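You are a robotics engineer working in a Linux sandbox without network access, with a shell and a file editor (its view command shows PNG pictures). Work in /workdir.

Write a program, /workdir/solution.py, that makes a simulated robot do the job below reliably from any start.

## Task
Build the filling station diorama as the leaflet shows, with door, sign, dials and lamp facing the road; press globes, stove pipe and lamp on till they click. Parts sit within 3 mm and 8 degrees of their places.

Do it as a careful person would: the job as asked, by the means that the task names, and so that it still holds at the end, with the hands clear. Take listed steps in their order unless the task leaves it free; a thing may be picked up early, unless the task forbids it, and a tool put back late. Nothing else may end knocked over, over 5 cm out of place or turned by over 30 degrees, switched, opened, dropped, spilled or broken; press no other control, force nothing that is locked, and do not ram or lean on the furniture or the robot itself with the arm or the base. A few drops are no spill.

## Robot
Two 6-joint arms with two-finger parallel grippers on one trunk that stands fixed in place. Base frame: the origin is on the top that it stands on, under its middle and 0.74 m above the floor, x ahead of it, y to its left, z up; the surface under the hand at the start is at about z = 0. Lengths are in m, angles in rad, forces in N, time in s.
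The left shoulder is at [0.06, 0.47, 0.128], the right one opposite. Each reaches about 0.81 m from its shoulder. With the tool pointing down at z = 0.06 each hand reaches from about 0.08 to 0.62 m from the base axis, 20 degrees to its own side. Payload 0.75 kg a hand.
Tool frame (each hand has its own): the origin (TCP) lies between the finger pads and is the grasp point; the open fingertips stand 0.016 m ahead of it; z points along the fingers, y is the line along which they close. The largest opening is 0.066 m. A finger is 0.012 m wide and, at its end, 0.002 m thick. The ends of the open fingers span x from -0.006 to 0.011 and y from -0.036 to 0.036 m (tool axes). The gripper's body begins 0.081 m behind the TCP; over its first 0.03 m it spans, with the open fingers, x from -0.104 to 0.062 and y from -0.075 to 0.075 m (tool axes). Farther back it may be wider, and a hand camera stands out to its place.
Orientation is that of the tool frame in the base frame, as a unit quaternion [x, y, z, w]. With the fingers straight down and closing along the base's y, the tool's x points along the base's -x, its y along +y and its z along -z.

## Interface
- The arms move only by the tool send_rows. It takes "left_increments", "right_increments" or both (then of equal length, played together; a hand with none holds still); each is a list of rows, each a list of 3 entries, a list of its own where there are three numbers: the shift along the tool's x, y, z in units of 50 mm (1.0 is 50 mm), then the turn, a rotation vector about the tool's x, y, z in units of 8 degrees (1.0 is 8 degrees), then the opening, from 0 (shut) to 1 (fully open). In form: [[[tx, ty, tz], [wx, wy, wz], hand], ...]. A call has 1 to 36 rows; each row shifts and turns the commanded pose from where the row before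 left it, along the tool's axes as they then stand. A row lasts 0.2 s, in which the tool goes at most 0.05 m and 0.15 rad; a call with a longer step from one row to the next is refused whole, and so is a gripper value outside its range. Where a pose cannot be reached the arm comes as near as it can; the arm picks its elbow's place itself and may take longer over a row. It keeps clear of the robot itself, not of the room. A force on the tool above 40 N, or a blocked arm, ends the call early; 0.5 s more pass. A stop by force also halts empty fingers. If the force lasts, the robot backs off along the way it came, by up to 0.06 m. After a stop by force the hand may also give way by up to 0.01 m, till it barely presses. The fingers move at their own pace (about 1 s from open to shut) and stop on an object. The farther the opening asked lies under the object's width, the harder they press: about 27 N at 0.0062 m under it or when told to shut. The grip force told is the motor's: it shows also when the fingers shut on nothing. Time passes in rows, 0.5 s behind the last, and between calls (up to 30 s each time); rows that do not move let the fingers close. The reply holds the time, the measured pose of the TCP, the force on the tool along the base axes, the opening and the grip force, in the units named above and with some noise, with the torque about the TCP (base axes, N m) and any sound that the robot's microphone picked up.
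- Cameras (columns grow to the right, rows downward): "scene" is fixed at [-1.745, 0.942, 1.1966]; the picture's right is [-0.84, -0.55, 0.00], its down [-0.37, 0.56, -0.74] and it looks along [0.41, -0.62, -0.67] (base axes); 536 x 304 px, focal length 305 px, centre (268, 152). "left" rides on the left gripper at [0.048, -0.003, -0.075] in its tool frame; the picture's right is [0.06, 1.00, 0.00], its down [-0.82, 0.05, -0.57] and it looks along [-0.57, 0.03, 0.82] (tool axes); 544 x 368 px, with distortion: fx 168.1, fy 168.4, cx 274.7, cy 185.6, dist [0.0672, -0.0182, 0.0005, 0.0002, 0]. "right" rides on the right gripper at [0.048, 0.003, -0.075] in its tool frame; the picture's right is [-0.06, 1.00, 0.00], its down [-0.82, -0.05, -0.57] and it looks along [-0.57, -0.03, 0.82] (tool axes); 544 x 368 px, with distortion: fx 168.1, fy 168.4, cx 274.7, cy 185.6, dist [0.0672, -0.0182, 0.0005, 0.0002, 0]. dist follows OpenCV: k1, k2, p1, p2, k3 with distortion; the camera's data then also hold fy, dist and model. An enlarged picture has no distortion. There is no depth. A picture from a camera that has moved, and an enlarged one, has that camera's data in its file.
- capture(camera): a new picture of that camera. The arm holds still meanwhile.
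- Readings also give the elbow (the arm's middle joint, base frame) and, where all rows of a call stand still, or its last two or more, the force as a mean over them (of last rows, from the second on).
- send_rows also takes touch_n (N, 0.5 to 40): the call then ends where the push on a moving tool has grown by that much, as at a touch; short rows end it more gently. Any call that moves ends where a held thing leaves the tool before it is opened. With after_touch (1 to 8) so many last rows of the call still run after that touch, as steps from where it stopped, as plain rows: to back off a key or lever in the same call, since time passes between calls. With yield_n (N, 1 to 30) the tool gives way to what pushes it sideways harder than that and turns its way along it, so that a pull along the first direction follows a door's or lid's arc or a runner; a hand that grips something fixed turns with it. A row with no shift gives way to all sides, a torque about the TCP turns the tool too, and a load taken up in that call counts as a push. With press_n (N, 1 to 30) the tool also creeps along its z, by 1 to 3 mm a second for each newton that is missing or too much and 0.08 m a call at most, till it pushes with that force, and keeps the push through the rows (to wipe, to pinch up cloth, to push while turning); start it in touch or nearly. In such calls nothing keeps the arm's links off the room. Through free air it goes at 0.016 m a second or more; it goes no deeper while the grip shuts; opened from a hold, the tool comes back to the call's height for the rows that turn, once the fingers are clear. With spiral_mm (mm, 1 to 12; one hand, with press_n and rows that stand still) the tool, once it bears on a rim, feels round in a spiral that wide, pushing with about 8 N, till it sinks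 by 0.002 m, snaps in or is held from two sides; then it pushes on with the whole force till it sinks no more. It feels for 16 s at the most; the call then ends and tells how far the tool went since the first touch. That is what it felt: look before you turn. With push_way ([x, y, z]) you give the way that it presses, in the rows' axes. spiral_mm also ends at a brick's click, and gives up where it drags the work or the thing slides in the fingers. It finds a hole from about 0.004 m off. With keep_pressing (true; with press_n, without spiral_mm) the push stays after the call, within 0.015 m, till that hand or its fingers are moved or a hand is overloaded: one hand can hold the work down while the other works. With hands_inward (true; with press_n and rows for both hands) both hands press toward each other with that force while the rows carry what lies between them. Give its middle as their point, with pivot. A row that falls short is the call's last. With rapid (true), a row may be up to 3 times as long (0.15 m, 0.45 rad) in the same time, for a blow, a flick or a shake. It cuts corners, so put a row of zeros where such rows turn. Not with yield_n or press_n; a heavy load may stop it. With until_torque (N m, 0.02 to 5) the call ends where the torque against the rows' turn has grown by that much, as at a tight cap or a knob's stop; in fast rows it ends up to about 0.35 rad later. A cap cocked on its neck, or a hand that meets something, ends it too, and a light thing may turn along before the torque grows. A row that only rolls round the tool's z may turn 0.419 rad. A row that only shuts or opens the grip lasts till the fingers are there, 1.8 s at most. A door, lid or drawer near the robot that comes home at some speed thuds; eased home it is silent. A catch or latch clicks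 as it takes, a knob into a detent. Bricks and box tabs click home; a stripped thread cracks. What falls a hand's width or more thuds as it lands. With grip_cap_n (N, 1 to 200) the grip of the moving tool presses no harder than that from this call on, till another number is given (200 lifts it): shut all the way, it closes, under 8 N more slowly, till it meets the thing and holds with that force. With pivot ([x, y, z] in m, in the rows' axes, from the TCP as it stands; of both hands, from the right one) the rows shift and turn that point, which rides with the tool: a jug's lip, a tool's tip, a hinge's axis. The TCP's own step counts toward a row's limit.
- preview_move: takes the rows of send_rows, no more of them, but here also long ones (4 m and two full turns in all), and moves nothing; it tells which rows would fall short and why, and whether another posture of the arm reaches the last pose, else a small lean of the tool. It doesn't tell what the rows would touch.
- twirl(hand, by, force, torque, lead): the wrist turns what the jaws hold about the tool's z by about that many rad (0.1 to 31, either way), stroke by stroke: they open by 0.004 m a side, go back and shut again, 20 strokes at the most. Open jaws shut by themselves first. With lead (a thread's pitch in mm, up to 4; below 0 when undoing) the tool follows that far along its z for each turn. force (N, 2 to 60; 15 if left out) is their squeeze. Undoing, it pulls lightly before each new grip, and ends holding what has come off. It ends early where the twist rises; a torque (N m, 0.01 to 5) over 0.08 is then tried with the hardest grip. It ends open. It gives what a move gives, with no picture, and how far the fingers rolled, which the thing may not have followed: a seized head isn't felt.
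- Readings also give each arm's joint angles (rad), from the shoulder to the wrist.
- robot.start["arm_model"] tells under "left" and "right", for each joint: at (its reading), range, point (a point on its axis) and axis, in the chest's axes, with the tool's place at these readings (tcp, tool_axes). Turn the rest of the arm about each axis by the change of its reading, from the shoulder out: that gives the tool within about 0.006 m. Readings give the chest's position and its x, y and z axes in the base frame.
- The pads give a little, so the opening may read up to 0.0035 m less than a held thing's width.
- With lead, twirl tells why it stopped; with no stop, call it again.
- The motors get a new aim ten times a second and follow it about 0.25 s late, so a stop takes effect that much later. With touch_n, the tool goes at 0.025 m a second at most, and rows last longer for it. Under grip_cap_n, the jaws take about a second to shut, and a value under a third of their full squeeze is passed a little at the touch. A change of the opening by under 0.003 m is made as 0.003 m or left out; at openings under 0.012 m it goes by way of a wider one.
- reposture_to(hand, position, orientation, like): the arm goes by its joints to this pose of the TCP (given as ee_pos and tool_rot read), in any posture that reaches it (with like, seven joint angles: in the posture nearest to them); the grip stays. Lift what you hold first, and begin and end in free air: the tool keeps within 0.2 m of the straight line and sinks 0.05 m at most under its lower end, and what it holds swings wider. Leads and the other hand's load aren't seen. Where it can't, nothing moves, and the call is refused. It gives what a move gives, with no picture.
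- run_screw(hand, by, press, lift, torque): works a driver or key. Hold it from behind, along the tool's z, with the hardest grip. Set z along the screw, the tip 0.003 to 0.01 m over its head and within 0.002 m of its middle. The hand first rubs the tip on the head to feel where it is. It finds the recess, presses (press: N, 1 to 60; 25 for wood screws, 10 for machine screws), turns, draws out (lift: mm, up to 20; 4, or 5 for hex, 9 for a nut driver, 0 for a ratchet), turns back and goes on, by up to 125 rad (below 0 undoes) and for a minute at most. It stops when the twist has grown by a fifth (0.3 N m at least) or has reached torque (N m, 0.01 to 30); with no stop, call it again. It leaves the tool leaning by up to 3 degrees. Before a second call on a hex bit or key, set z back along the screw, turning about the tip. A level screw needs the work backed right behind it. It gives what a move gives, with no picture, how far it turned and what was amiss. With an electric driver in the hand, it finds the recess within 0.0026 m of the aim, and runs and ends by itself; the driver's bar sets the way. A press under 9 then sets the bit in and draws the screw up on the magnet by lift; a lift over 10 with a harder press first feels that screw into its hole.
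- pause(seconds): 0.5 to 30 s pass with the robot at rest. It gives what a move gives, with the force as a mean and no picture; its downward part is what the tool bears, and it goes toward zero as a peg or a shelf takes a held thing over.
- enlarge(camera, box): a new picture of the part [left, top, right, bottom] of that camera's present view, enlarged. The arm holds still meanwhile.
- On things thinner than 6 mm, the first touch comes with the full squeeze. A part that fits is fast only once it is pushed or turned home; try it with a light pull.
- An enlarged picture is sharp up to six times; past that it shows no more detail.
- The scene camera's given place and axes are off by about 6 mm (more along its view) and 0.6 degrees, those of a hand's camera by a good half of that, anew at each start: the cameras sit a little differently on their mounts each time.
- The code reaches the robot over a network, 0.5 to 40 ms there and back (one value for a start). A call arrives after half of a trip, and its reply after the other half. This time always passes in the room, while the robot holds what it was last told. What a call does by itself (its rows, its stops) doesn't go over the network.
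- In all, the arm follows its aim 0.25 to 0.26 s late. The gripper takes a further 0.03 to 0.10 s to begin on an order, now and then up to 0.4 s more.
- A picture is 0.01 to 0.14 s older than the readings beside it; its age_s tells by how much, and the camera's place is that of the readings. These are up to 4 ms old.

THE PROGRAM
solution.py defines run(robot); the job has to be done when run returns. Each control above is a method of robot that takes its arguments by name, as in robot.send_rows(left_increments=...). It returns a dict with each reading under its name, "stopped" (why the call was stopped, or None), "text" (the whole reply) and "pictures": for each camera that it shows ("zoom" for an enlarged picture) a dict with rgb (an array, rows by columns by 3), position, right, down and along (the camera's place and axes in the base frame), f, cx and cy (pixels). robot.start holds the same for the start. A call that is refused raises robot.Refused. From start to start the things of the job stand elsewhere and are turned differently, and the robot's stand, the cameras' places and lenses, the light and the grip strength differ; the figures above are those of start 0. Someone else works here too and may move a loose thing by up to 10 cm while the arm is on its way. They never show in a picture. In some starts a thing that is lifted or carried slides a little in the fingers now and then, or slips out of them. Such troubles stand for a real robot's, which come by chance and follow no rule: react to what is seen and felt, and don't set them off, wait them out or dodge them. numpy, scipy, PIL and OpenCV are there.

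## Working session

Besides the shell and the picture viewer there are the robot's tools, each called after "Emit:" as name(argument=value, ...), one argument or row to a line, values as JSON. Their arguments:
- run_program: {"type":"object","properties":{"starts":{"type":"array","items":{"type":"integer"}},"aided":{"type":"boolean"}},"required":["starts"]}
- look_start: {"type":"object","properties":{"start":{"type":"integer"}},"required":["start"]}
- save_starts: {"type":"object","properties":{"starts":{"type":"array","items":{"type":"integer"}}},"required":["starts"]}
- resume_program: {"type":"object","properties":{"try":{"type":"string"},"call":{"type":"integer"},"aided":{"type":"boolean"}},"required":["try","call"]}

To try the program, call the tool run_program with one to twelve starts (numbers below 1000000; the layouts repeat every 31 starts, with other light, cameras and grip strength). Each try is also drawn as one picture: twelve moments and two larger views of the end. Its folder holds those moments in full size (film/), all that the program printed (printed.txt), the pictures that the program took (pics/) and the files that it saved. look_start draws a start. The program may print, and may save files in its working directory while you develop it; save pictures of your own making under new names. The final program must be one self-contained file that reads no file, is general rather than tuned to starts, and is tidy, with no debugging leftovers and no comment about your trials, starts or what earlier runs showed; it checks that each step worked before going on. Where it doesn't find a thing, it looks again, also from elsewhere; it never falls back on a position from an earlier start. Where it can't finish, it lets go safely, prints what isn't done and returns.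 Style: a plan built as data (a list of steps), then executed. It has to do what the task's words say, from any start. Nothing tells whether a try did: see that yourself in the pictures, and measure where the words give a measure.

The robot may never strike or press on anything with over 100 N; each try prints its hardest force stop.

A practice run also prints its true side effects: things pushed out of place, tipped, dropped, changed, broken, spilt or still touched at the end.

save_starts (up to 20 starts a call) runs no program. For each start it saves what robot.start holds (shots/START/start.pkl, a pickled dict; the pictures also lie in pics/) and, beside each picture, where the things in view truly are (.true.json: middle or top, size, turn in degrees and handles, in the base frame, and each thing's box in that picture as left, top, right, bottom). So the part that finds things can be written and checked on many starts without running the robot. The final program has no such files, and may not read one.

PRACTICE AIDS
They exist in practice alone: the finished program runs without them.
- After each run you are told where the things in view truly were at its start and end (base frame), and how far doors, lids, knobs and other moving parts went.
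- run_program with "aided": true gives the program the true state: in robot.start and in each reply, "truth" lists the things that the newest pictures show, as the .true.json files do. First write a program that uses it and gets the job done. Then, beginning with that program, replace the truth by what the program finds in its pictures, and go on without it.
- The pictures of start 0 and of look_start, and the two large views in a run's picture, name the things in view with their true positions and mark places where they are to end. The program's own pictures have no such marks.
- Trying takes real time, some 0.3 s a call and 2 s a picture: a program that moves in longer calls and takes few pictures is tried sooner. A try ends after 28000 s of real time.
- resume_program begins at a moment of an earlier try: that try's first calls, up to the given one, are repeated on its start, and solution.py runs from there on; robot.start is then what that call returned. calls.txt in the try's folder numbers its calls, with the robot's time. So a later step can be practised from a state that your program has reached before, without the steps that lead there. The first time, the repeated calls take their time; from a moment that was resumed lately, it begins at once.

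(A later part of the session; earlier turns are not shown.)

```bash
cd /workdir && cat src/70_handle.py src/75_insert.py src/80_job.py src/90_plan.py
```

```text
# ---------------------------------------------------------------- taking a part and putting it down

def apart(kind, pose, other):
    """How far any point of a part moves between two poses, at the best way round."""
    points = skin(kind.model)[0]
    return np.linalg.norm(apply(pose @ kind.ways_round, points) - apply(other, points), axis=2).max(1).min()


def untwisted(kind, pose, like):
    """A round part's turn about its own axis doesn't show: takes that to be as in another pose."""
    slip = inv(like) @ pose
    return pose @ turn(Z, (kind.turns == 0) * np.arctan2(slip[0, 1] - slip[1, 0], slip[0, 0] + slip[1, 1]))


def reversed_in(room, part, view):
    """Looks at a part's telling sides. Tells whether it turns out to be the other way round than believed."""
    return part.weigh(by_sides(part.kind, part.pose, view, room.bodies([part, part.rack])))


def confirm(room, part, views):
    """Weighs how a part is believed to lie against other ways, in close views. Tells whether the belief stands."""
    if part.parent is part.host:
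        if not room.regain(views[-1], part, LOOSE_DOUBT).support:
            lose(part, "is not where it was put")
        return True
    kind, known, ground = setting(room, part)
    clues = [Clues(view, known) for view in views]
    rivals = [part.pose] + [f.pose for f in search(kind, clues[-1:], known, ground, area_round(part.middle, 0.025), 1)]
    finds = [[examine(kind, pose, c, known, ground) for c in clues] for pose in rivals]
    merits = np.array([np.mean([f.merit for f in row]) for row in finds]) + 0.06 * (np.arange(len(rivals)) == 0)
    best = finds[merits.argmax()][-1]
    for twin in twins(room, part):
        as_twin = [examine(twin.kind.in_rack, best.pose, c, known, ground) for c in clues]
        if np.mean([f.merit for f in as_twin]) > merits.max():
            lay(room, twin, as_twin[-1].pose)
            twin.merit = as_twin[-1].merit
            lose(part, f"was confused with the {twin.name}")
    if merits.max() < 0.46 or best.shape < 0.5:
        part.refuted.append(part.middle)
        lose(part, "is not where it was thought to be")
    pose = min(best.pose @ part.kind.look_alikes, key=lambda pose: norm(pose - part.pose))
    stands = apart(part.kind, pose, part.pose) < 10 * MM
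    lay(room, part, untwisted(part.kind, pose, part.pose))
    part.merit, part.odds = merits.max(), part.odds * stands
    room.observe(views[-1], part)
    return not reversed_in(room, part, views[-1]) and stands


def clear_grips(room, part):
    """The tool's pose for the chosen grasp, as little higher as the fingers need; none if they find no room."""
    tools = np.array([shift(z=up * MM) @ part.grip for up in (0, 0.5, 1, 1.5, 2)])
    points = apply(tools, hull(grasps_of(part.kind).openings[part.move.number] - 2 * MM))
    spare = np.minimum((room.relief([part]).room(points) - HULL_NEEDS / 2).min(1), MM)
    return list(tools[spare >= max(spare.max(), 0)][:1])


def approach(room, part):
    """Chooses a grasp, and looks at the part from beside the way in and from that way itself."""
    views = []

    def stands_from(pose):
        room.travel(arm, pose)
        views.append(room.look(arm, corners(part.model, part.pose, 0.022)))
        return confirm(room, part, views) and clear_grips(room, part)

    for _ in range(4):
        part.move = plan_move(room, part)
        arm = part.move.arm
        room.make_way(arm)
        arm.asked = grasps_of(part.kind).openings[part.move.number]
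        beside = [shift(z=up) @ part.grip @ shift(x, y, -0.06)
                  for up, x, y in product((0.01, 0.04, 0.08), (0, -0.04, -0.08), (0.045, -0.045))]
        stands = all(map(stands_from, room.vantage(arm, beside, part, LOOSE_DOUBT)))
        if stands and stands_from(part.grip @ shift(z=-0.05)):
            return
    raise Setback(f"it is not clear how the {part.name} lies")


def grasp(room, part):
    """Goes in from before a part and shuts the fingers on it."""
    move, grasps = part.move, grasps_of(part.kind)
    arm = move.arm
    arm.glide(part.grip @ shift(z=-0.022))
    if not room.observe(room.snap(arm, corners(part.model, part.pose, 0.012)), part, least=0.2).support:
        raise Setback(f"the {part.name} does not show before the fingers")
    tool = (clear_grips(room, part) + [shift(z=2 * MM) @ part.grip])[0]
    arm.close_in(tool @ shift(z=-0.018), 1.2 * MM)
    arm.glide(tool, 0.008)
    arm.close_in(tool, MM, tries=2)
    if norm((arm.pose - tool)[:3, 3]) > 4.5 * MM:
        raise Setback(f"the fingers do not get round the {part.name}")
    move.origin = part.pose @ move.skew
    arm.grip(0.0)
    if not -4.5 * MM < arm.opening - grasps.widths[move.number] < 2.5 * MM:
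        raise Setback(f"the fingers did not close on the {part.name} as they should")
    contact = grasps.contacts[move.number]
    off = gap(inv(arm.pose) @ move.origin, inv(move.grasp), contact) * [1, 0, 1, part.kind.ball, 1, part.kind.ball]
    part.put(arm, arm.pose @ nudge(off, contact) @ inv(move.grasp), np.zeros((6, 6)))
    part.loosen(in_hand_doubt(part))
    arm.held = part


def pick(room, part):
    approach(room, part)
    arm, rise = part.move.arm, part.rise
    grasp(room, part)
    arm.glide(shift(z=rise) @ arm.pose, 0.008)
    check_hold(room, part, room.snap(arm, corners(part.model, part.pose, 0.012)))


def roll_doubt(pose, point):
    """The covariance of a small roll about a pose's z axis, for a step about one of its points."""
    roll = carry(pose[:3, :3] @ point) @ np.r_[0, 0, 0, 5 * DEG * pose[:3, 2]]
    return np.outer(roll, roll)


def in_hand_doubt(part, shifts=0.6 * MM, swivel=2.0):
    """How far a part may have moved between the pads."""
    lever = carry(apply(part.local, part.centre) - grasps_of(part.kind).contacts[part.move.number])
    turns = [2 * swivel] * 3 if part.kind.ball else [1.5, swivel, 0.7]
    roll = bool(part.kind.head) * roll_doubt(part.local, part.centre)
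    return lever @ spread([shifts, 0.3 * MM, shifts], turns) @ lever.T + roll


def holds(arm):
    """Whether the fingers still stand apart on what they took."""
    width = grasps_of(arm.held.kind).widths[arm.held.move.number]
    return arm.opening > max(width / 2 - 2 * MM, 0.5 * MM)


def find_roll(room, part, view):
    """Seeks a part's head all round its stem, in case it has rolled far from where it is believed to be."""
    head, angles, others = part.kind.head, np.arange(0, 360, 15) * DEG, room.bodies([part])
    if not head:
        return
    fits = [fit([view], [Body(head, pose)], others, apply(pose, head.middle),
                spread(0.7 * MM, 0.5) + roll_doubt(pose, head.middle), spacing=5.0)
            for pose in (part.pose @ turn(Z, angle) for angle in angles)]
    scores = np.array([f.count * (f.support - 0.25) for f in fits])
    best = scores.argmax()
    if scores[best] > max(scores[0], 0) + 3.5 and fits[best].shape > CLEAR_SHAPE:
        part.local = part.local @ turn(Z, angles[best] + rotvec(fits[best].move) @ part.pose[:3, 2])
        part.loosen(roll_doubt(part.local, part.centre))
        room.observe(view, part)


def check_hold(room, part, view):
    """Makes sure that a part is still in the fingers, and sees how it sits there. Tells whether it showed."""
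    move = part.move
    if not holds(move.arm):
        raise Setback(f"the {part.name} has left the fingers")
    shown = room.regain(view, part, in_hand_doubt(part, 4 * MM, 10.0)).support > 0
    part.local = untwisted(part.kind, part.local, inv(move.grasp))
    if shown and reversed_in(room, part, view):
        move.goal = move.origin = move.origin @ part.kind.reverse
        move.grasp, move.final = inv(part.kind.reverse) @ move.grasp, False
        raise Setback(f"the {part.name} is held the wrong way round")
    find_roll(room, part, view)
    return shown


def release(part, host, pose):
    """Lets a part go, which is then to rest at a pose, and draws the fingers away from it."""
    arm = part.move.arm
    arm.relax()
    arm.grip(grasps_of(part.kind).openings[part.move.number])
    arm.held = None
    part.put(host, pose, spread(0.7 * MM, 1.5))
    if arm.opening < arm.asked - 4 * MM:
        arm.glide(shift(z=0.012) @ arm.pose, 0.005)
    arm.glide(arm.pose @ shift(z=-0.04), 0.012)


def landing(room, part):
    """The tool's pose for setting a part down. It makes up for a slide in the fingers as far as there is room."""
    move, points = part.move, skin(part.model)[0]
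    exact = move.goal @ inv(part.local)
    if part.kind.racked:
        return exact
    tools = line(exact, move.goal @ move.grasp, [0, 0.3, 0.6, 1])
    tools[:, 2, 3] += apply(move.goal, points)[:, 2].min() - apply(tools @ part.local, points)[..., 2].min(1)
    tools = np.concatenate([shift(z=up * MM) @ tools for up in (0, 2, 4, 7, 11, 16)])
    spare = (room.relief().room(apply(tools, hull(move.arm.opening + 2 * JAW_MARGIN))) - 0.7 * HULL_NEEDS).min(1)
    return next(iter(tools[(spare >= 0) & (move.arm.reaches(tools) > -0.06)]), tools[-1])


def set_down(room, part):
    """Puts a part on the table, or back in its rack."""
    arm, rng = part.move.arm, np.random.default_rng(0)
    room.travel(arm, shift(z=0.025) @ landing(room, part))
    room.look(arm)
    with suppress(Setback):
        check_hold(room, part, room.snap(arm, corners(part.model, part.pose, 0.012)))
    tool = landing(room, part)
    for attempt in range(6):
        aim = shift(*rng.normal(size=2) * attempt * 0.2 * MM) @ tool
        arm.close_in(shift(z=4 * MM + 0.01 * part.kind.racked) @ aim, 0.7 * MM)
        arm.follow(arm.straight(shift(z=-1.5 * MM) @ aim, 0.002))
        if not part.kind.racked or arm.pose[2, 3] < tool[2, 3] + 5 * MM:
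            break
    release(part, room.board, part.pose)
    lay(room, part, settle(part.model, part.pose, Relief([room.board, room.base])))


# ---------------------------------------------------------------- putting a part in its place

BASE_CREEP = spread([0.3 * MM, 0.3 * MM, 0], [0, 0, 0.1])
SEATING_DOUBT = spread([2 * MM, 2 * MM, 4 * MM], 4.0)
LONG_SLIDE = 0.02


class Insertion:
    """A held part on its way down onto its seat."""

    def __init__(self, room, part):
        self.room, self.part, self.arm = room, part, part.move.arm
        self.depth, self.slide = part.step.depth * MM, grasps_of(part.kind).slides[part.move.number]
        self.way_round = min(part.kind.ways_round, key=lambda way: norm(part.seat @ way - part.move.goal))
        self.clicks = room.clicks

    def tool(self, height, aside=np.zeros(3)):
        """The tool's pose with the part at a height over its seat, and off it by (x, y, turn)."""
        return (self.part.seat @ shift(aside[0], aside[1], height) @ turn(Z, aside[2]) @ self.way_round
                @ inv(self.part.local))

    @property
    def offset(self):
        """The part's step from its seat, in the seat's axes."""
        step = gap(inv(self.part.seat) @ self.part.pose, self.way_round, np.zeros(3))
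        return step * [1, 1, 1, 1, 1, self.part.kind.turns > 0]

    def watch(self, arm):
        """Measures the held part against its seat with one hand's camera. Tells whether both showed."""
        part, room = self.part, self.room
        place = part.seat @ shift(z=self.depth / 2)
        view = room.look(arm, np.concatenate([corners(part.model, part.pose, 0.01), corners(part.model, place, 0.015)]))
        seat_shows = view.oriented if part.host is room.base else room.observe(view, part.host).support > 0
        return check_hold(room, part, view) and seat_shows

    def watch_with_both(self):
        if not sum(self.watch(arm) for arm in (self.room.other(self.arm), self.arm)):
            raise Setback(f"the {self.part.name} does not show over its place")

    def still_fits(self):
        """Whether the hand can bring the part home as that now sits in the fingers."""
        part, tool = self.part, self.tool(self.slide)
        if apart(part.kind, part.local, inv(part.move.grasp)) < 4 * MM:
            return True
        fingers_room = self.room.relief().room(apply(tool, hull(self.arm.opening + 2 * JAW_MARGIN)))
        return self.arm.reaches(tool) > -0.08 and fingers_room.min() >= 0

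    def line_up(self):
        arm, room, part = self.arm, self.room, self.part
        room.travel(arm, self.tool(self.depth + 0.025))
        part.loosen(in_hand_doubt(part, MM))
        room.look(arm)
        self.watch(arm)
        room.stand_by(room.other(arm), part, 4 * room.belief.relative(part, part.host, part.middle)[1])
        self.watch(room.other(arm))
        if not self.still_fits():
            part.move.failures += 1
            raise Setback(f"the {part.name} has slid too far in the fingers")
        if norm(self.offset[3:]) > 14 * DEG:
            raise Setback(f"the {part.name} has turned in the fingers")
        arm.glide(self.tool(self.depth + 6 * MM), 0.008)
        part.loosen(in_hand_doubt(part) / 8)
        self.watch_with_both()

    def peck(self, aside):
        """Lowers the part a little way. Tells whether it went in; one that has far to go is looked at first."""
        arm = self.arm
        arm.close_in(self.tool(self.depth + 2.5 * MM, aside), 0.6 * MM, self.part.pose[:3, 3], 4)
        if norm(self.offset[:2] - aside[:2]) > 4 * MM:
            return False
        arm.follow(arm.straight(self.tool(self.depth - 4.5 * MM, aside), 0.003))
        if self.depth > LONG_SLIDE and self.offset[2] < self.depth - 2 * MM:
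            self.look_again()
        offset, most_tilt = self.offset, (6.5 if self.part.step.clicks else 2.5) * DEG
        return offset[2] < self.depth - 2 * MM and norm(offset[:2]) < 2.4 * MM and norm(offset[3:5]) < most_tilt

    def slide_home(self):
        """Lowers the part the rest of the way, while it runs freely. Tells whether it got there."""
        arm, bottom = self.arm, self.slide - (1.5 if self.part.step.clicks else 3) * MM
        for stretch in (0.012, 0.025, 0.05, 0.05, 0.05):
            before = self.offset
            arm.follow(arm.straight(self.tool(max(before[2] - stretch, bottom), before[[0, 1, 5]]), 0.008))
            after = self.offset
            if after[2] < self.slide + 0.8 * MM or after[2] > before[2] - 0.5 * MM or norm(after[:2]) > 3.5 * MM:
                break
        enough = self.slide + (3 if self.part.step.clicks else 2) * MM
        if self.offset[2] > enough:
            self.look_again()
        return self.offset[2] < enough

    def faces_right(self):
        """Whether a part that may roll between the pads still faces the right way."""
        if not self.part.kind.head:
            return True
        self.look_again()
        return abs(self.offset[5]) < 3 * DEG

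    def look_again(self):
        self.arm.relax()
        self.part.loosen(in_hand_doubt(self.part, MM))
        self.room.base.loosen(BASE_CREEP)
        self.watch_with_both()
        if norm(self.offset[3:]) > 14 * DEG:
            raise Setback(f"the {self.part.name} has caught on its seat")

    def enter(self):
        rng = np.random.default_rng(self.room.belief.cov.size + self.part.move.failures)
        for attempt in range(12):
            aside = rng.normal(size=3) * min(attempt, 6) * [0.12 * MM, 0.12 * MM, 0.08 * DEG]
            if self.peck(aside) and self.slide_home() and self.faces_right():
                return
            if attempt % 4 == 3:
                self.arm.glide(self.tool(self.depth + 4 * MM))
                self.look_again()
        raise Setback(f"the {self.part.name} does not go in")

    def press(self):
        """Presses harder and harder till the part clicks."""
        posture, start = self.arm.q, self.part.pose[:3, 3]
        for force in range(6, 25, 3):
            if self.room.clicks > self.clicks or norm(self.part.pose[:3, 3] - start) > 5 * MM:
                break
            self.arm.bear(-force * self.part.seat[:3, 2], start, posture)
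        if self.room.clicks == self.clicks:
            self.arm.bear(np.zeros(3), start, posture)
            raise Setback(f"the {self.part.name} did not click")

    def check(self):
        """Looks whether the part that was let go sits in its place."""
        room, part, self.way_round = self.room, self.part, np.eye(4)
        part.put(part.host, part.seat, spread([0.5 * MM, 0.5 * MM, 0.4 * MM], [0.7, 0.7, 2.0]))
        room.base.loosen(BASE_CREEP)
        for arm in room.other(self.arm), self.arm:
            view = room.look(arm, corners(part.model, part.pose, 0.02))
            found = room.observe(view, part) if part.step.clicks else room.regain(view, part, SEATING_DOUBT)
            find_roll(room, part, view)
            if found.shape > CLEAR_SHAPE:
                reversed_in(room, part, view)
                break
        if not found.support and not part.step.clicks:
            lose(part, "does not show in its place")
        if norm(self.offset[:3]) > 2.5 * MM or norm(self.offset[3:]) > 7 * DEG:
            raise Setback(f"the {part.name} does not sit right")


def insert(room, part):
    job = Insertion(room, part)
    job.line_up()
    job.enter()
    if part.step.clicks:
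        job.press()
    release(part, part.host, part.seat)
    job.check()
    part.placed = True


# ---------------------------------------------------------------- carrying out a step

def lift_free(room, part):
    """Lifts a held part straight up till there is room all round it."""
    arm, lifts = part.move.arm, np.arange(0.015, 0.11, 0.005)
    spare = room.relief().room(apply(part.pose, skin(part.model)[0]) + lifts[:, None, None] * Z).min(1)
    arm.glide(shift(z=lifts[np.argmax(spare >= 7 * MM)]) @ arm.pose, 0.01)


def recover(room, part):
    """Brings hand and part to a state from which the step can go on."""
    move = part.move
    if move is None:
        return
    arm = move.arm
    move.failures += 1
    if arm.held and holds(arm):
        if move.failures > 1:
            move.goal, move.final = move.origin, False
            shun(room, part)
        lift_free(room, part)
        return
    if arm.held:
        part.put(room.board, part.pose, np.zeros((6, 6)))
        arm.held, part.found, part.rack = None, False, None
    else:
        shun(room, part)
    part.move = None
    arm.grip(max(arm.asked, grasps_of(part.kind).openings[move.number]))
    arm.glide(arm.pose @ shift(z=-0.03), 0.012)


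def install(room, part):
    """Brings one part to its seat, by way of other places and grasps if need be."""
    setbacks = 0
    while not part.placed and setbacks < 7:
        try:
            if not isinstance(part.parent, Arm):
                if not part.found and not look_for(room, part):
                    print(f"The {part.name} is nowhere to be seen.")
                    return
                pick(room, part)
            (insert if part.move.final else set_down)(room, part)
            setbacks += 0.5
        except Setback as setback:
            print(f"Setback: {setback}.")
            setbacks += 1
            with suppress(Setback):
                recover(room, part)


def stand_clear(room):
    """Puts back what a hand still holds, and takes both hands away."""
    for arm in room.arms.values():
        if arm.held:
            arm.held.move.goal = arm.held.move.origin
            with suppress(Setback):
                set_down(room, arm.held)
    for arm in room.arms.values():
        with suppress(Setback):
            room.park(arm)


# ---------------------------------------------------------------- the job, in the leaflet's order

PLAN = [
    Step("counter", "counter", "base", (-65.05, 44.1, 16.1), 8),
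    Step("left side wall", "side", "base", (-115.2, 41.3, 16.1), 75, turn=90),
    Step("right side wall", "side", "base", (-15.0, 41.3, 16.1), 75, turn=90),
    Step("back wall", "back", "base", (-65.1, 72.35, 16.1), 75),
    Step("shop front", "front", "base", (-65.1, 10.3, 16.1), 75),
    Step("roof", "roof", "base", (-65.1, 41.3, 92.1), 7),
    Step("stove pipe", "pipe", "roof", (40.0, 20.05, 9.1), 8, clicks=True),
    Step("sign", "sign", "roof", (0, -30.85, 9.1), 7.7),
    Step("oil drum", "drum", "base", (31.95, 46.2, 16.1), 8),
    Step("fence", "fence", "base", (80.1, 75.4, 16.1), 9),
    Step("pump island", "island", "base", (55.05, -45.9, 16.1), 8),
    Step("red pump", "red pump", "pump island", (-23, 0, 10.8), 9),
    Step("yellow pump", "yellow pump", "pump island", (23, 0, 10.8), 9),
    Step("lamp", "lamp", "base", (118.0, 21.75, 16.1), 9, clicks=True),
    Step("red pump's globe", "globe", "red pump", (0, 0, 53.8), 7, clicks=True),
    Step("yellow pump's globe", "globe", "yellow pump", (0, 0, 53.8), 7, clicks=True),
]


def run(robot):
    room = Room(robot)
    for step in PLAN:
        room.parts.append(Part(room, step))
    try:
        take_stock(room, set_out(room))
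        for part in room.parts:
            install(room, part)
            if not part.placed:
                break
    except Setback as setback:
        print(f"Setback: {setback}.")
    finally:
        stand_clear(room)
        missing = [part.name for part in room.parts if not part.placed]
        print(f"Not done: {', '.join(missing)}." if missing else "The filling station is built.")
```

```bash
cd /workdir && cat src/35_detect.py
```

```text
# ---------------------------------------------------------------- the lie of the land

class Relief:
    """The height of the given bodies over each square millimetre of the table."""
    CORNER, SHAPE = np.array([-0.15, -0.8]), (1600, 900)
    MARGINS = np.array([0, 1, 2, 3, 5, 7, 9, 12, 16])

    def __init__(self, bodies):
        self.height = np.zeros(self.SHAPE, np.float32)
        tops = [(apply(b.pose, s.points), s.fillet) for b in bodies for s in b.model.firm]
        for points, fillet in sorted(tops, key=lambda top: top[0][:, 2].max() + top[1]):
            corners = (points[:, None, :2] + fillet * np.array([[1, 0], [0, 1], [-1, 0], [0, -1]])).reshape(-1, 2)
            hull = cv2.convexHull(np.int32((corners - self.CORNER) / MM * 16))
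            cv2.fillConvexPoly(self.height, hull, float(points[:, 2].max() + fillet), shift=4)

    def cells(self, points):
        x, y = (np.clip(((points[..., k] - self.CORNER[k]) / MM + 0.5).astype(int), 0, self.SHAPE[1 - k] - 1)
                for k in (0, 1))
        return y, x

    def under(self, points):
        return self.height[self.cells(points)]

    @cached_property
    def swollen(self):
        """The relief grown sideways by each of the margins, and upward by half as much."""
        grown, layers = self.height, []
        for margin in range(self.MARGINS[-1] + 1):
            if margin in self.MARGINS:
                layers.append(grown + np.float32(margin * MM / 2))
            grown = cv2.dilate(grown, cv2.getStructuringElement((cv2.MORPH_CROSS, cv2.MORPH_RECT)[margin % 2], (3, 3)))
        return np.stack(layers, -1)

    def room(self, points):
        """The margin that each point keeps from the relief; below zero if it lies inside."""
        clear = np.sum(points[..., 2:] > self.swollen[self.cells(points)], -1)
        return np.r_[-1, self.MARGINS][clear] * MM


@lru_cache(None)
def skin(model, count=200):
    """Points spread evenly over a model's surface, with their normals and paints, and its area."""
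    rng = np.random.default_rng(0)
    body, hits, shadow = Body(model, np.eye(4)), [], []
    for way in unit(np.array([w for w in product((-1.0, 0.0, 1.0), repeat=3) if any(w)])):
        across = np.linalg.svd(way[None])[2][1:]
        eye = model.middle + 2.0 * way
        rays = unit(rng.uniform(-1, 1, (1500, 2)) @ across * model.radius - 2.0 * way)
        dist, paint, normal, owner = cast([body], eye, rays)
        hits.append(np.c_[eye + dist[:, None] * rays, normal, paint][owner == 0])
        shadow.append(np.mean(owner == 0) * 4 * model.radius ** 2)
    hits = rng.permutation(np.concatenate(hits))[:12 * count]
    chosen, far = [0], np.full(len(hits), np.inf)
    while len(chosen) < count:
        far = np.minimum(far, np.sum((hits[:, :3] - hits[chosen[-1], :3]) ** 2, 1))
        chosen.append(int(far.argmax()))
    hits = hits[chosen]
    return hits[:, :3], hits[:, 3:6], hits[:, 6].astype(int), 4 * np.mean(shadow)


def settle(model, pose, ground):
    """The pose in which a part comes to rest on the ground, tipping from the given one."""
    points = np.concatenate([model.points, skin(model)[0]])
    pad = np.r_[model.pad, np.zeros(len(points) - len(model.pad))]
    centre = skin(model)[0].mean(0)
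    for span in (4, 4, 4, 4, 1.5, 0.5):
        tilts = np.array([(a, b, 0) for a, b in product(np.linspace(-span, span, 5) * DEG, repeat=2)])
        rots = Rotation.from_rotvec(tilts).as_matrix() @ pose[:3, :3]
        middle = apply(pose, centre)
        world = (points - centre) @ rots.transpose(0, 2, 1) + middle
        lift = (ground.under(world) + pad - world[..., 2]).max(1)
        best = np.argmin(lift + 0.3 * MM * np.linalg.norm(tilts, axis=1))
        pose = frame(rots[best], middle + lift[best] * Z - rots[best] @ centre)
    return pose


# ---------------------------------------------------------------- finding loose parts

class Clues:
    """What a view says for and against something standing in front of the known bodies."""
    STEP = 2

    def __init__(self, view, known):
        self.view = view
        u, v = np.meshgrid(*(np.arange(0, n, self.STEP, dtype=float) for n in view.size))
        self.pixels = np.stack([u, v], -1)
        coarse = self.pixels[::2, ::2]
        dist, paint, _, _ = cast(known + view.hand, view.eye, view.rays(coarse.reshape(-1, 2) + 1))
        dist, paint = (np.kron(x.reshape(coarse.shape[:2]), np.ones((2, 2), int))[:len(u), :u.shape[1]]
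                       for x in (dist, paint))
        self.dist = cv2.erode(dist, np.ones((3, 3)))
        self.plain = cv2.morphologyEx(np.float32(paint), cv2.MORPH_GRADIENT, np.ones((3, 3))) == 0
        self.tones = tone(view.colours(self.pixels))
        fits = [likeness(self.tones, np.roll(paint, by, axis)) for by, axis in product((-1, 1), (0, 1))]
        self.usual = np.maximum(np.max(fits, 0), np.where(self.plain, 0.25, 0.5))
        self.maps = {}

    def look_up(self, points):
        pixels, _ = self.view.project(points)
        u, v = (np.clip((pixels[..., k] / self.STEP + 0.5).astype(int), 0, self.dist.shape[1 - k] - 1) for k in (0, 1))
        open_to_view = np.linalg.norm(points - self.view.eye, axis=-1) < self.dist[v, u] + 8 * MM
        return v, u, self.view.inside(pixels) & open_to_view

    def worth(self, points):
        """How much the view counts for things at these points, by how large they show."""
        return np.minimum(self.view.f * MM / np.linalg.norm(points - self.view.eye, axis=-1), 1.2) ** 2

    def evidence(self, model):
        """For each of a model's paints, how much better than the known bodies it explains each pixel."""
        if model not in self.maps:
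            self.maps[model] = np.stack([likeness(self.tones, k) - self.usual for k in np.unique(skin(model)[2])], -1)
        return self.maps[model]

    def colour(self, model, poses, count=200):
        """For each pose the share of the part's picture that is better explained by it, less the rest."""
        points, normals, paints, _ = skin(model)
        points, normals, which = points[:count], normals[:count], np.unique(paints, return_inverse=True)[1][:count]
        world = apply(poses, points)
        facing = np.maximum(np.sum((normals @ poses[:, :3, :3].swapaxes(1, 2)) * unit(self.view.eye - world), -1), 0)
        v, u, seen = self.look_up(world)
        return 4 * np.mean(facing * seen * self.evidence(model)[v, u, which], 1)

    @cached_property
    def slope(self):
        light = cv2.GaussianBlur(tone(self.view.soft)[..., 0], (0, 0), 0.8)
        return np.stack(np.gradient(light)[::-1], -1)

    @cached_property
    def busy(self):
        """How much edge there is round each pixel that the known bodies don't account for."""
        steep = np.sum(self.slope[::self.STEP, ::self.STEP] ** 2, -1)
        return cv2.GaussianBlur(self.plain * steep / (steep + 0.015 ** 2), (0, 0), self.view.f / 70)

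    def ring(self, centres, radius):
        """How clearly the outline of a ball shows at each of the centres."""
        sight = unit(centres - self.view.eye)
        first = unit(np.cross(sight, self.view.pose[:3, 0]))
        angle = np.arange(16)[:, None] * np.pi / 8
        second = np.cross(sight, first)
        points = centres[:, None] + radius * (np.cos(angle) * first[:, None] + np.sin(angle) * second[:, None])
        pixels, _ = self.view.project(points)
        outward = unit(pixels - pixels.mean(1, keepdims=True))
        u, v = (np.clip((pixels[..., k] + 0.5).astype(int), 0, self.view.size[k] - 1) for k in (0, 1))
        radial = np.sum(self.slope[v, u] * outward, -1) ** 2
        total = np.sum(self.slope[v, u] ** 2, -1)
        value = (1.6 * radial - 0.8 * total) / (total + 0.012 ** 2) - 0.1
        return np.mean(value * self.look_up(points)[2], 1)


def by_colour(model, poses, clues, count=200):
    middles = apply(poses, model.middle)
    values = np.zeros(len(poses))
    for c in clues:
        shows = c.view.inside(c.view.project(middles)[0], -15)
        values[shows] += c.worth(middles[shows]) * c.colour(model, poses[shows], count)
    return values


def lowest(kind):
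    """How far a part's middle lies above the ground in each way that it may rest."""
    return -np.array([((kind.model.points - kind.model.middle) @ r[2] - kind.model.pad).min() for r in kind.rests])


def resting(kind, rests, places, ground):
    """Poses of a part lying in the numbered ways with its middle over places (x, y, turn)."""
    rots = Rotation.from_euler("z", places[:, 2:]).as_matrix() @ kind.rests[rests]
    spots = (skin(kind.model)[0][:12] - kind.model.middle) @ rots[:, :2].swapaxes(1, 2) + places[:, None, :2]
    heights = ground.under(spots).mean(1) + lowest(kind)[rests]
    return frame(rots, np.c_[places[:, :2], heights] - rots @ kind.model.middle)


def peaks(values, places, apart, count):
    """The numbers of the best few places that lie apart from one another."""
    values, chosen = values.copy(), []
    while len(chosen) < count and values.max(initial=-np.inf) > -np.inf:
        chosen.append(int(values.argmax()))
        values[np.linalg.norm(places - places[chosen[-1]], axis=1) < apart] = -np.inf
    return chosen


def attitudes(kind, poses):
    """Numbers that are alike for poses in which a part looks alike."""
    across = poses[:, :3, 0]
    by_turns = [0 * across, across, np.c_[across ** 2, 1.4 * across * np.roll(across, 1, axis=1)]]
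    return np.c_[poses[:, :3, 2], by_turns[kind.turns]]


def lattice(area, step):
    x, y = np.meshgrid(*(np.arange(low, high, step) for low, high in zip(*area)))
    return np.c_[x.ravel(), y.ravel()]


def guess_balls(kind, clues, area, ground, vacant, count):
    """Likely poses of a globe: where a ball's outline shows, with its neck any way round."""
    def centres(places):
        return np.c_[places, ground.under(places) + BALL_RADIUS]

    coarse = centres(lattice(area, 4.5 * MM))
    coarse = coarse[np.all([vacant(coarse + 5 * MM * way) for way in (X, Y, -X, -Y)], 0)]
    busy = 0
    for c in clues:
        v, u, seen = c.look_up(coarse)
        busy = np.maximum(busy, c.busy[v, u] * seen * np.minimum(2 * c.worth(coarse), 1))
    places = (coarse[np.argsort(-busy)[:1500], None, :2] + lattice([[-1.5, -1.5], [2, 2]], 1.5) * MM).reshape(-1, 2)
    balls = centres(places)
    values = sum(c.worth(balls) * c.ring(balls, BALL_RADIUS) for c in clues)
    good = np.argsort(-values)[:600]
    values = values[good] + 0.5 * by_colour(kind.model, frame(pos=balls[good] - BALL_HEIGHT * Z), clues, 60)
    rots = [kind.rests[0], kind.rests[2]] + [spin(Z * a) @ kind.rests[1] for a in np.arange(10) * np.pi / 5]
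    return [[frame(rot, balls[good[k]] - rot @ (BALL_HEIGHT * Z)) for rot in rots]
            for k in peaks(values, places[good], 15 * MM, count)]


def proposals(kind, clues, area, ground, rng, count=6000):
    """Ways and places to lie in that put some point of a part behind a pixel of its colour."""
    points, _, paints, _ = skin(kind.model)
    which = np.unique(paints, return_inverse=True)[1]
    pool = []
    for c in clues:
        evidence = cv2.erode(c.evidence(kind.model), np.ones((2, 2))).reshape(*c.dist.shape, -1)
        strength = evidence * np.bincount(which) / len(which)
        v, u, paint = np.nonzero(strength > 0.02)
        rays = c.view.rays(c.pixels[v, u])
        spots = c.view.eye + rays * ((c.view.eye[2] - 0.025) / np.maximum(-rays[:, 2], 1e-3))[:, None]
        near = np.all((spots[:, :2] > area[0] - 0.06) & (spots[:, :2] < area[1] + 0.06), 1)
        near &= c.dist[v, u] > 0.8 * np.linalg.norm(spots - c.view.eye, axis=1)
        pool.append(np.c_[np.tile(c.view.eye, (len(u), 1)), rays, paint, strength[v, u, paint]][near])
    pool = np.concatenate(pool)
    if not len(pool):
        return np.zeros(0, int), np.zeros((0, 3))
    pool = pool[rng.choice(len(pool), count, p=pool[:, 7] / pool[:, 7].sum())]
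    eyes, rays, paint = pool[:, :3], pool[:, 3:6], pool[:, 6].astype(int)
    first = np.searchsorted(np.sort(which), paint)
    anchors = points[np.argsort(which)[first + rng.integers(np.bincount(which)[paint])]] - kind.model.middle
    rests, turns = rng.integers(len(kind.rests), size=count), rng.uniform(-np.pi, np.pi, (count, 1))
    anchors = (Rotation.from_euler("z", turns).as_matrix() @ kind.rests[rests] @ anchors[..., None])[..., 0]
    floor = 0.0
    for _ in range(2):
        height = floor + lowest(kind)[rests] + anchors[:, 2]
        middles = eyes + rays * ((height - eyes[:, 2]) / rays[:, 2])[:, None] - anchors
        floor = ground.under(middles)
    inside = np.all((middles[:, :2] > area[0]) & (middles[:, :2] < area[1]), 1)
    return rests[inside], np.c_[middles[:, :2], turns][inside]


def guess(kind, clues, known, area, ground, count):
    """Likely poses of a part by its colours, in groups that share a place."""
    taken = Relief(known)

    def vacant(points):
        return taken.under(points) < ground.under(points) + 2 * MM

    if kind.ball:
        return guess_balls(kind, clues, area, ground, vacant, count)
    rng, model, groups = np.random.default_rng(0), kind.model, []
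    all_rests, all_places = proposals(kind, clues, area, ground, rng)
    all_rests, all_places = all_rests[vacant(all_places)], all_places[vacant(all_places)]
    if not len(all_rests):
        return groups
    all_values = by_colour(model, resting(kind, all_rests, all_places, ground), clues, 40)
    for k in peaks(all_values, all_places[:, :2], model.radius, count):
        near = np.linalg.norm(all_places[:, :2] - all_places[k, :2], axis=1) < model.radius
        rests, places, values = all_rests[near], all_places[near], all_values[near]
        poses = resting(kind, rests, places, ground)
        for jitter, points in ((1.2, 50), (0.8, 70), (0.45, 100), (0.25, 200)):
            keep = peaks(values, attitudes(kind, poses), 0.6, 12)
            rests, places = np.repeat(rests[keep], 300 // len(keep)), np.repeat(places[keep], 300 // len(keep), 0)
            noise = rng.normal(size=places.shape) * jitter * [4 * MM, 4 * MM, 6 * MM / model.radius]
            noise[::300 // len(keep)] = 0
            places = places + noise
            poses = resting(kind, rests, places, ground)
            values = by_colour(model, poses, clues, points)
        keep = peaks(values, attitudes(kind, poses), 0.6, 6)
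        groups.append([poses[j] for j in keep if values[j] >= values[keep[0]] - 0.35 * abs(values[keep[0]])])
    return groups


@dataclass
class Find:
    pose: np.ndarray
    edges: float
    colour: float
    shape: float = 0.0

    @property
    def merit(self):
        return self.edges + min(0.5 * self.colour, self.edges)


def examine(kind, pose, clues, known, ground):
    """Fits a part that rests on the ground to one view, beginning at the given pose."""
    model = kind.model
    for shifts, turns in ((3 * MM, 8.0), (1.5 * MM, 3.0)):
        body = Body(model, settle(model, pose, ground))
        doubt = spread([shifts, shifts, 0.8 * MM], [2, 2, turns])
        found = fit([clues.view], [body], known, body.middle, doubt, spacing=5.0)
        pose = found.move @ body.pose
        if found.support < 0.15:
            break
    points = apply(pose, skin(model)[0])
    shown = clues.worth(points[0]) * clues.look_up(points)[2].mean()
    colour = by_colour(model, pose[None], [clues])[0] / max(shown, 0.3)
    return Find(pose, found.support * min(1.0, found.count / 25), colour, found.shape)


def best_clues(model, pose, clues, count):
    points = apply(pose, skin(model)[0])
    worth = np.array([c.worth(points[0]) * c.look_up(points)[2].mean() ** 2 for c in clues])
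    return [clues[k] for k in np.argsort(-worth)[:count] if worth[k] > 0.3 * worth.max()]


def search(kind, clues, known, ground, area, count):
    """The best fit at each of the few most likely places in an area, best first."""
    finds = []
    for poses in guess(kind, clues, known, area, ground, count):
        near = best_clues(kind.model, poses[0], clues, 3)
        if near:
            firsts = sorted((examine(kind, pose, near[0], known, ground) for pose in poses), key=lambda f: -f.merit)
            rows = [[first] + [examine(kind, first.pose, c, known, ground) for c in near[1:]] for first in firsts[:3]]
            finds.append(max((Find(row[0].pose, *np.mean([(f.edges, f.colour) for f in row], 0)) for row in rows),
                             key=lambda f: f.merit))
    free = [f for f in finds if np.mean(clearance(known, apply(f.pose, skin(kind.model)[0])) < -2.5 * MM) < 0.08]
    return sorted(free, key=lambda f: -f.merit)


# ---------------------------------------------------------------- telling look-alike sides apart

def by_mark(kind, pose, view):
    """How much the end of a part that a view shows, with its ring or without, speaks for that pose."""
    sight = apply(inv(pose), view.eye) - kind.model.middle
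    if abs(unit(sight)[2]) < 0.5 or view.f * MM / norm(sight) < 2:
        return 0.0
    face, angle = pose @ shift(z=kind.model.high[2] * (sight[2] > 0)), np.arange(36) * np.pi / 18
    circle = np.c_[np.cos(angle), np.sin(angle), 0 * angle]
    centres = np.insert(lattice([[-1, -1], [1.1, 1.1]], 0.2) * MM, 2, 0, axis=1)

    def ridge(size):
        rings = (size + np.array([-0.5, 0, 0.5]) * MM)[:, None, None] * circle
        light = np.log(view.colours(view.project(apply(face, centres[:, None, None] + rings))[0]).sum(-1) + 20)
        bend = light[:, 0] - 2 * light[:, 1] + light[:, 2]
        return np.abs(bend.reshape(len(centres), 12, 3).mean(2)).mean(1).max()

    contrast = ridge(kind.mark) / (ridge(1.5 * kind.mark) + 0.005)
    return -np.sign(sight[2]) * np.interp(contrast, [1.1, 1.4, 2.0], [-0.5, 0, 2.0])


def by_print(kind, pose, view, screens):
    """How much the face of a part that a view shows, printed or plain, speaks for that pose."""
    sight = apply(inv(pose), view.eye) - kind.model.middle
    x, z = np.meshgrid(*(np.arange(low, high, 0.5) * MM for low, high in kind.printed))
    points = apply(pose, np.c_[x.ravel(), np.full(x.size, np.sign(sight[1]) * kind.model.high[1]), z.ravel()])
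    pixels, reach = view.project(points)[0], np.linalg.norm(points - view.eye, axis=1)
    free = view.inside(pixels) & (cast(screens + view.hand, view.eye, unit(points - view.eye))[0] > reach - 2 * MM)
    free = cv2.erode(np.uint8(free).reshape(x.shape), np.ones((13, 13))) > 0
    squareness = abs(unit(sight)[1])
    if free.mean() < 0.4 or squareness < 0.17:
        return 0.0
    tones = tone(view.colours(pixels)).reshape(*x.shape, 3)
    pattern = np.linalg.norm(cv2.GaussianBlur(tones, (0, 0), 1.5) - cv2.GaussianBlur(tones, (0, 0), 6), axis=2)
    weight = free.mean() * np.interp(view.f * MM / norm(sight) * np.sqrt(squareness), [0.45, 0.95], [0, 1])
    return -np.sign(sight[1]) * weight * np.clip(np.log(np.median(pattern[free]) / 0.027 + 0.01), -1, 1.2)


def by_sides(kind, pose, view, screens):
    """How much a view speaks for a part's pose and against the reversed one."""
    return by_mark(kind, pose, view) if kind.mark else by_print(kind, pose, view, screens) if kind.printed else 0.0
```

```bash
cd /workdir && cat debug.py x8.py x4.py x6.py lg.py; cat build.py ed.py
```

```text
import pickle as _pickle, time as _time, os as _os, sys as _sys, io as _io
np.set_printoptions(precision=2,suppress=True,linewidth=200)
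U6=np.r_[[1000]*3,[180/np.pi]*3]
_print=print; _out=open('dbg.txt','a')
def print(*a,**k): _print(*a,**k,file=_out,flush=True)
class Recorder:
    def __init__(s,robot,n=0):
        s.r,s.start,s.Refused,s.n=robot,robot.start,robot.Refused,n; s.f=open('log.pkl','wb'); s.spent={}; s.last=robot.start
        s.note('start',dict(robot.start))
    def note(s,*a): _pickle.dump((s.n,)+a,s.f); s.f.flush()
    def __getattr__(s,name):
        if name.startswith('__'): raise AttributeError(name)
        def call(**kw):
            t=_time.time(); s.n+=1
            reply=getattr(s.r,name)(**kw); e=s.spent.setdefault(name,[0,0]); e[0]+=1; e[1]+=_time.time()-t
            s.note('call',name,kw,dict(reply)); s.last={**s.last,**reply}
            if reply.get('stopped'): print('   STOPPED',s.n,name,reply['stopped'])
            if name=='send_rows' and any(w in reply['text'] for w in('ound','click','thud','hear')): print('   SOUND',s.n,reply.get('heard'))
            return reply
        return call
def _wrap(cls,name):
    def deco(f):
        old=getattr(cls,name); setattr(cls,name,lambda *a,**k:f(old,*a,**k)); return f
    return deco
def _name(room,t): return 'base' if t is room.base else 'board' if t is room.board else getattr(t,'name','?')
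VERBOSE=[1]
@_wrap(Room,'observe')
def _(old,room,view,thing,*a,**k):
    f=old(room,view,thing,*a,**k); about=view.arm.pose[:3,3] if thing in(room.base,room.board) else thing.middle
    if not hasattr(view,'n'): view.n=room.robot.n
    if VERBOSE[0]: print('    obs',view.n,view.arm.hand[0],'f%d'%view.f,_name(room,thing),'sup %.2f sh %.2f n %d'%(f.support,f.shape,f.count),'step',(gap(f.move,np.eye(4),about)*U6).round(1))
    room.robot.note('view',view.n,view.arm.hand,view.pose,view.arm.pose,view.arm.opening,view.gain,{'board':room.board.pose,'base':room.base.pose,**{p.name:p.pose for p in room.parts if p.found}},_name(room,thing),f.support)
    return f
def _t(room): return '%d t%.0f'%(room.robot.n,room.robot.last['time'])
def _desc(T): return 'tilt %2.0f az %4.0f cam %s'%(np.degrees(np.arccos(-T[2,2])),np.degrees(np.arctan2(T[1,2],T[0,2])),'up' if T[2,0]>0 else 'lo')
def _wrapf(name):
    def deco(f):
        old=globals()[name]; globals()[name]=lambda *a,**k:f(old,*a,**k); return f
    return deco
@_wrapf('plan_move')
def _(old,room,part,*a,**k):
    m=old(room,part,*a,**k); g=grasps_of(part.kind)
    print('  plan',_t(room),part.name,m.arm.hand,'%.1f'%m.cost,_desc(part.pose@m.grasp),'>',_desc(m.goal@m.grasp),'final' if m.final else 'station',(apply(m.grasp,g.contacts[m.number])*1e3).round(),'w%.0f d%.0f'%(g.widths[m.number]*1e3,g.contacts[m.number][2]*1e3),'SKEW' if norm(m.skew-np.eye(4))>1e-9 else ''); return m
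@_wrapf('search')
def _(old,kind,*a,**k):
    F=old(kind,*a,**k)
    print('  search',_cur[0],' | '.join(f'{(apply(f.pose,kind.model.middle)*1e3).round()} up{f.pose[2,2]:.1f} e{f.edges:.2f} c{f.colour:.2f}' for f in F)); return F
_cur=['']; _ex=[]
@_wrapf('setting')
def _(old,room,part): _cur[0]='%d %s'%(room.robot.n,part.name); return old(room,part)
@_wrapf('examine')
def _(old,kind,pose,clues,*a,**k):
    f=old(kind,pose,clues,*a,**k)
    if _sys._getframe(2).f_code.co_name in('confirm','<listcomp>'): _ex.append('%.2f/%.2f/%.2f'%(f.edges,f.colour,f.shape))
    return f
@_wrapf('confirm')
def _(old,room,part,views):
    _ex.clear(); p=part.pose
    try: r=old(room,part,views); return r
    finally: print('  confirm',_t(room),part.name,' '.join(_ex),'moved',(gap(part.pose,p,part.middle)*U6).round(1))
@_wrapf('find_roll')
def _(old,room,part,view):
    p=part.pose; old(room,part,view); a=np.degrees(rotvec(inv(p)@part.pose)[2])
    if a: print('  ROLL',_t(room),'%.0f'%a)
@_wrapf('clear_grips')
def _(old,room,part):
    r=old(room,part)
    if not r or (r[0]-part.grip)[2,3]>0: print('  clear_grips',_t(room),'%.1f'%((r[0]-part.grip)[2,3]*1e3) if r else 'NONE')
    return r
@_wrap(Room,'regain')
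def _(old,room,view,thing,*a,**k):
    p=thing.pose; f=old(room,view,thing,*a,**k); print('  regain',_t(room),_name(room,thing),'sup %.2f sh %.2f n %d'%(f.support,f.shape,f.count),'moved',(gap(thing.pose,p,thing.middle)*U6).round(1)); return f
@_wrap(Part,'weigh')
def _(old,p,e):
    r=old(p,e)
    if e: print('  weigh',p.name,'%.2f -> %.2f'%(e,p.odds),'REVERSED' if r else '')
    return r
@_wrap(Room,'stand_by')
def _(old,room,arm,t,d):
    old(room,arm,t,d); w=arm.pose[:3,3]-t.middle; print('  stand_by',_t(room),arm.hand,'az %.0f out %.0f up %.0f'%(np.degrees(np.arctan2(w[1],w[0])),norm(w[:2])*1e3,w[2]*1e3))
@_wrapf('seek')
def _(old,room,part,*a): old(room,part,*a); print('  seek',_t(room),part.name,'%.2f'%part.merit,(part.middle*1e3).round())
@_wrap(Arm,'loosen')
def _(old,arm,*a): print('  LOOSEN',_t(arm.room),arm.hand); old(arm,*a)
@_wrapf('install')
def _(old,room,part):
    print('STEP',_t(room),'cpu %.0f'%_time.process_time(),part.name); save_state(room); old(room,part)
    if not part.placed: print('FAILED',part.name)
@_wrap(Arm,'grip')
def _(old,arm,w,**k):
    p=arm.pose; r=old(arm,w,**k); print('  grip',_t(arm.room),'%.1f -> %.1f'%(w*1e3,arm.opening*1e3),'F',arm.room.robot.last[arm.hand+'_grasp_force'],'moved',(gap(inv(p)@arm.pose,np.eye(4),np.zeros(3))*U6).round(1)); return r
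@_wrap(Arm,'bear')
def _(old,arm,f,*a,**k):
    p=arm.pose; r=old(arm,f,*a,**k); print('  bear',_t(arm.room),f.round(),'read',arm.force,'moved',(gap(arm.pose,p,p[:3,3])*U6).round(1)); return r
@_wrap(Arm,'follow')
def _(old,arm,path,**k):
    r=old(arm,path,**k)
    if VERBOSE[0] and len(path)<12:
        e=arm.place_at(path[-1]); p=arm.place_at(arm.q); print('    mv',_t(arm.room),len(path),'off',(gap(p,e,e[:3,3])*U6).round(1),'F',arm.force)
    return r
for _n in ('peck','slide_home','faces_right','watch','press','check'):
    def _f(old,job,*a,_n=_n,**k):
      r='X'
      try: r=old(job,*a,**k); return r
      finally:
        jac,cov=job.room.belief.relative(job.part,job.part.host,job.part.pose[:3,3])
        print('  '+_n,_t(job.room),r,'offset',(job.offset*U6).round(1),'sd',(np.sqrt(np.diag(cov))*U6).round(2) if _n=='watch' else '')
    _wrap(Insertion,_n)(_f)
def _things(room): return [room.board,room.base]+[t for a in room.arms.values() for t in (a.camera,a.jaws)]+room.parts
def save_state(room):
    T=_things(room); S=dict(cov=room.belief.cov,local=[t.local for t in T],
      parts=[(p.name,p.found,p.placed,T.index(p.parent) if p.parent in T else None,p.rack and p.rack.pose) for p in room.parts],odds=[p.odds for p in room.parts],
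      arms=[{k:getattr(a,k) for k in('errors','mount','lead','parked','asked','q','lens')} for a in room.arms.values()])
    _os.makedirs('ck',exist_ok=True); _pickle.dump(S,open(f'ck/{room.robot.n}.pkl','wb'))
def load_state(robot,path):
    S=_pickle.load(open(path,'rb')); robot.start=dict(robot.start,pictures={h:a['lens'] for h,a in zip(HANDS,S['arms'])}); room=Room(robot)
    for s in PLAN: room.parts.append(Part(room,s))
    T=_things(room); by={r[0]:r for r in S['parts']}
    for p in room.parts: p.merit=1.; _,p.found,p.placed,k,r=by[p.name]; p.parent=None if k is None else T[k]; p.rack=None if r is None else Body(p.kind.rack,r)
    for p,o in zip(room.parts,S.get('odds',[])): p.odds=o
    for t,l in zip(T,S['local']): t.local=l
    room.base.parent=room.board; room.belief.cov=S['cov']
    for a,d in zip(room.arms.values(),S['arms']): a.__dict__.update(d); a.read(robot.start)
    room.bounds=[Body(keep_out_model(),room.board.pose),Body(trunk_model(),np.eye(4))]
    return room
_dropped=set(); _rng=np.random.default_rng(int(_time.time()*1000)%100000)
@_wrap(Arm,'go')
def _(old,arm,path):
    p=arm.held; who=_sys._getframe(2).f_code.co_name
    if p and p.name not in _dropped and not p.kind.racked and len(path)>3 and (who=='swing' or _rng.random()<0.3):
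        _dropped.add(p.name); old(arm,path[:_rng.integers(len(path)//2 if who!='swing' else 2,len(path))])
        print('DROP',_t(arm.room),p.name,who,(p.middle*1e3).round())
        arm.grip(min(arm.opening+0.012,WIDEST)); arm.grip(0.0)
        raise Setback('dropped on purpose')
    return old(arm,path)
def run(robot):
    import traceback
    robot=Recorder(robot); room=Room(robot); VERBOSE[0]=0
    for s in PLAN: room.parts.append(Part(room,s))
    try:
        take_stock(room,set_out(room)); VERBOSE[0]=1
        for part in room.parts:
            if part.host is room.base or part.host.placed: install(room,part)
            if not part.placed: stand_clear(room)
    except Exception: print(traceback.format_exc())
    stand_clear(room); print('END',_t(room),'cpu %.0f'%_time.process_time(),robot.spent)
    _print('missing',[p.name for p in room.parts if not p.placed])
def run(robot):
    import traceback
    robot=Recorder(robot,CK[1]); room=load_state(robot,'/workdir/runs/%s/ck/%d.pkl'%CK)
    try:
        for part in [p for p in room.parts if not p.placed][:COUNT]:
            install(room,part)
    except Exception: print(traceback.format_exc())
    stand_clear(room); print('END',_t(room),'cpu %.0f'%_time.process_time())
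    _print('missing',[p.name for p in room.parts if not p.placed])
"lg.py run_start from to [v]  -> dbg lines between call numbers"
import sys,re
run=sys.argv[1].replace('_','_start'); a,b=int(sys.argv[2]),int(sys.argv[3]); v=len(sys.argv)>4; n=0
for l in open(f'/workdir/runs/{run}/dbg.txt'):
    m=re.match(r'\s*[A-Za-z_]+ (\d+)',l)
    if m: n=int(m[1])
    if a<=n<=b and (v or not re.match(r'    (obs|mv)|  search',l)) and (not v or sys.argv[4]=='v' or re.search(sys.argv[4],l)):
        print(re.sub(r'\[ +','[',re.sub(r'  +',' ',l.strip())).replace('-0. ','0 ').replace('. ',' ').replace('.]',']')[:170])
import glob,sys
def source(files=None):
    return "".join(open(f).read() for f in sorted(files or glob.glob('/workdir/src/*.py'))).replace('§','')
if __name__=='__main__':
    s=source()
    for f in sys.argv[1:]: s+="\n\n"+open(f).read()
    open('/workdir/solution.py','w').write(s); print(len(s.splitlines()),'lines')
def sub(file,old,new,count=1):
    p='/workdir/src/'+file if not file.startswith('/') else file
    import glob; p=glob.glob(p+'*')[0] if not p.endswith('.py') else p
    s=open(p).read(); assert s.count(old)>=1,(file,old[:60]); assert count!=1 or s.count(old)==1,('many',file,old[:60]); open(p,'w').write(s.replace(old,new))
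def between(file,a,b,new):
    import glob; p=glob.glob('/workdir/src/'+file+'*')[0]; s=open(p).read(); i=s.index(a); j=len(s) if b is None else s.index(b,i+1); open(p,'w').write(s[:i]+new+s[j:])
```

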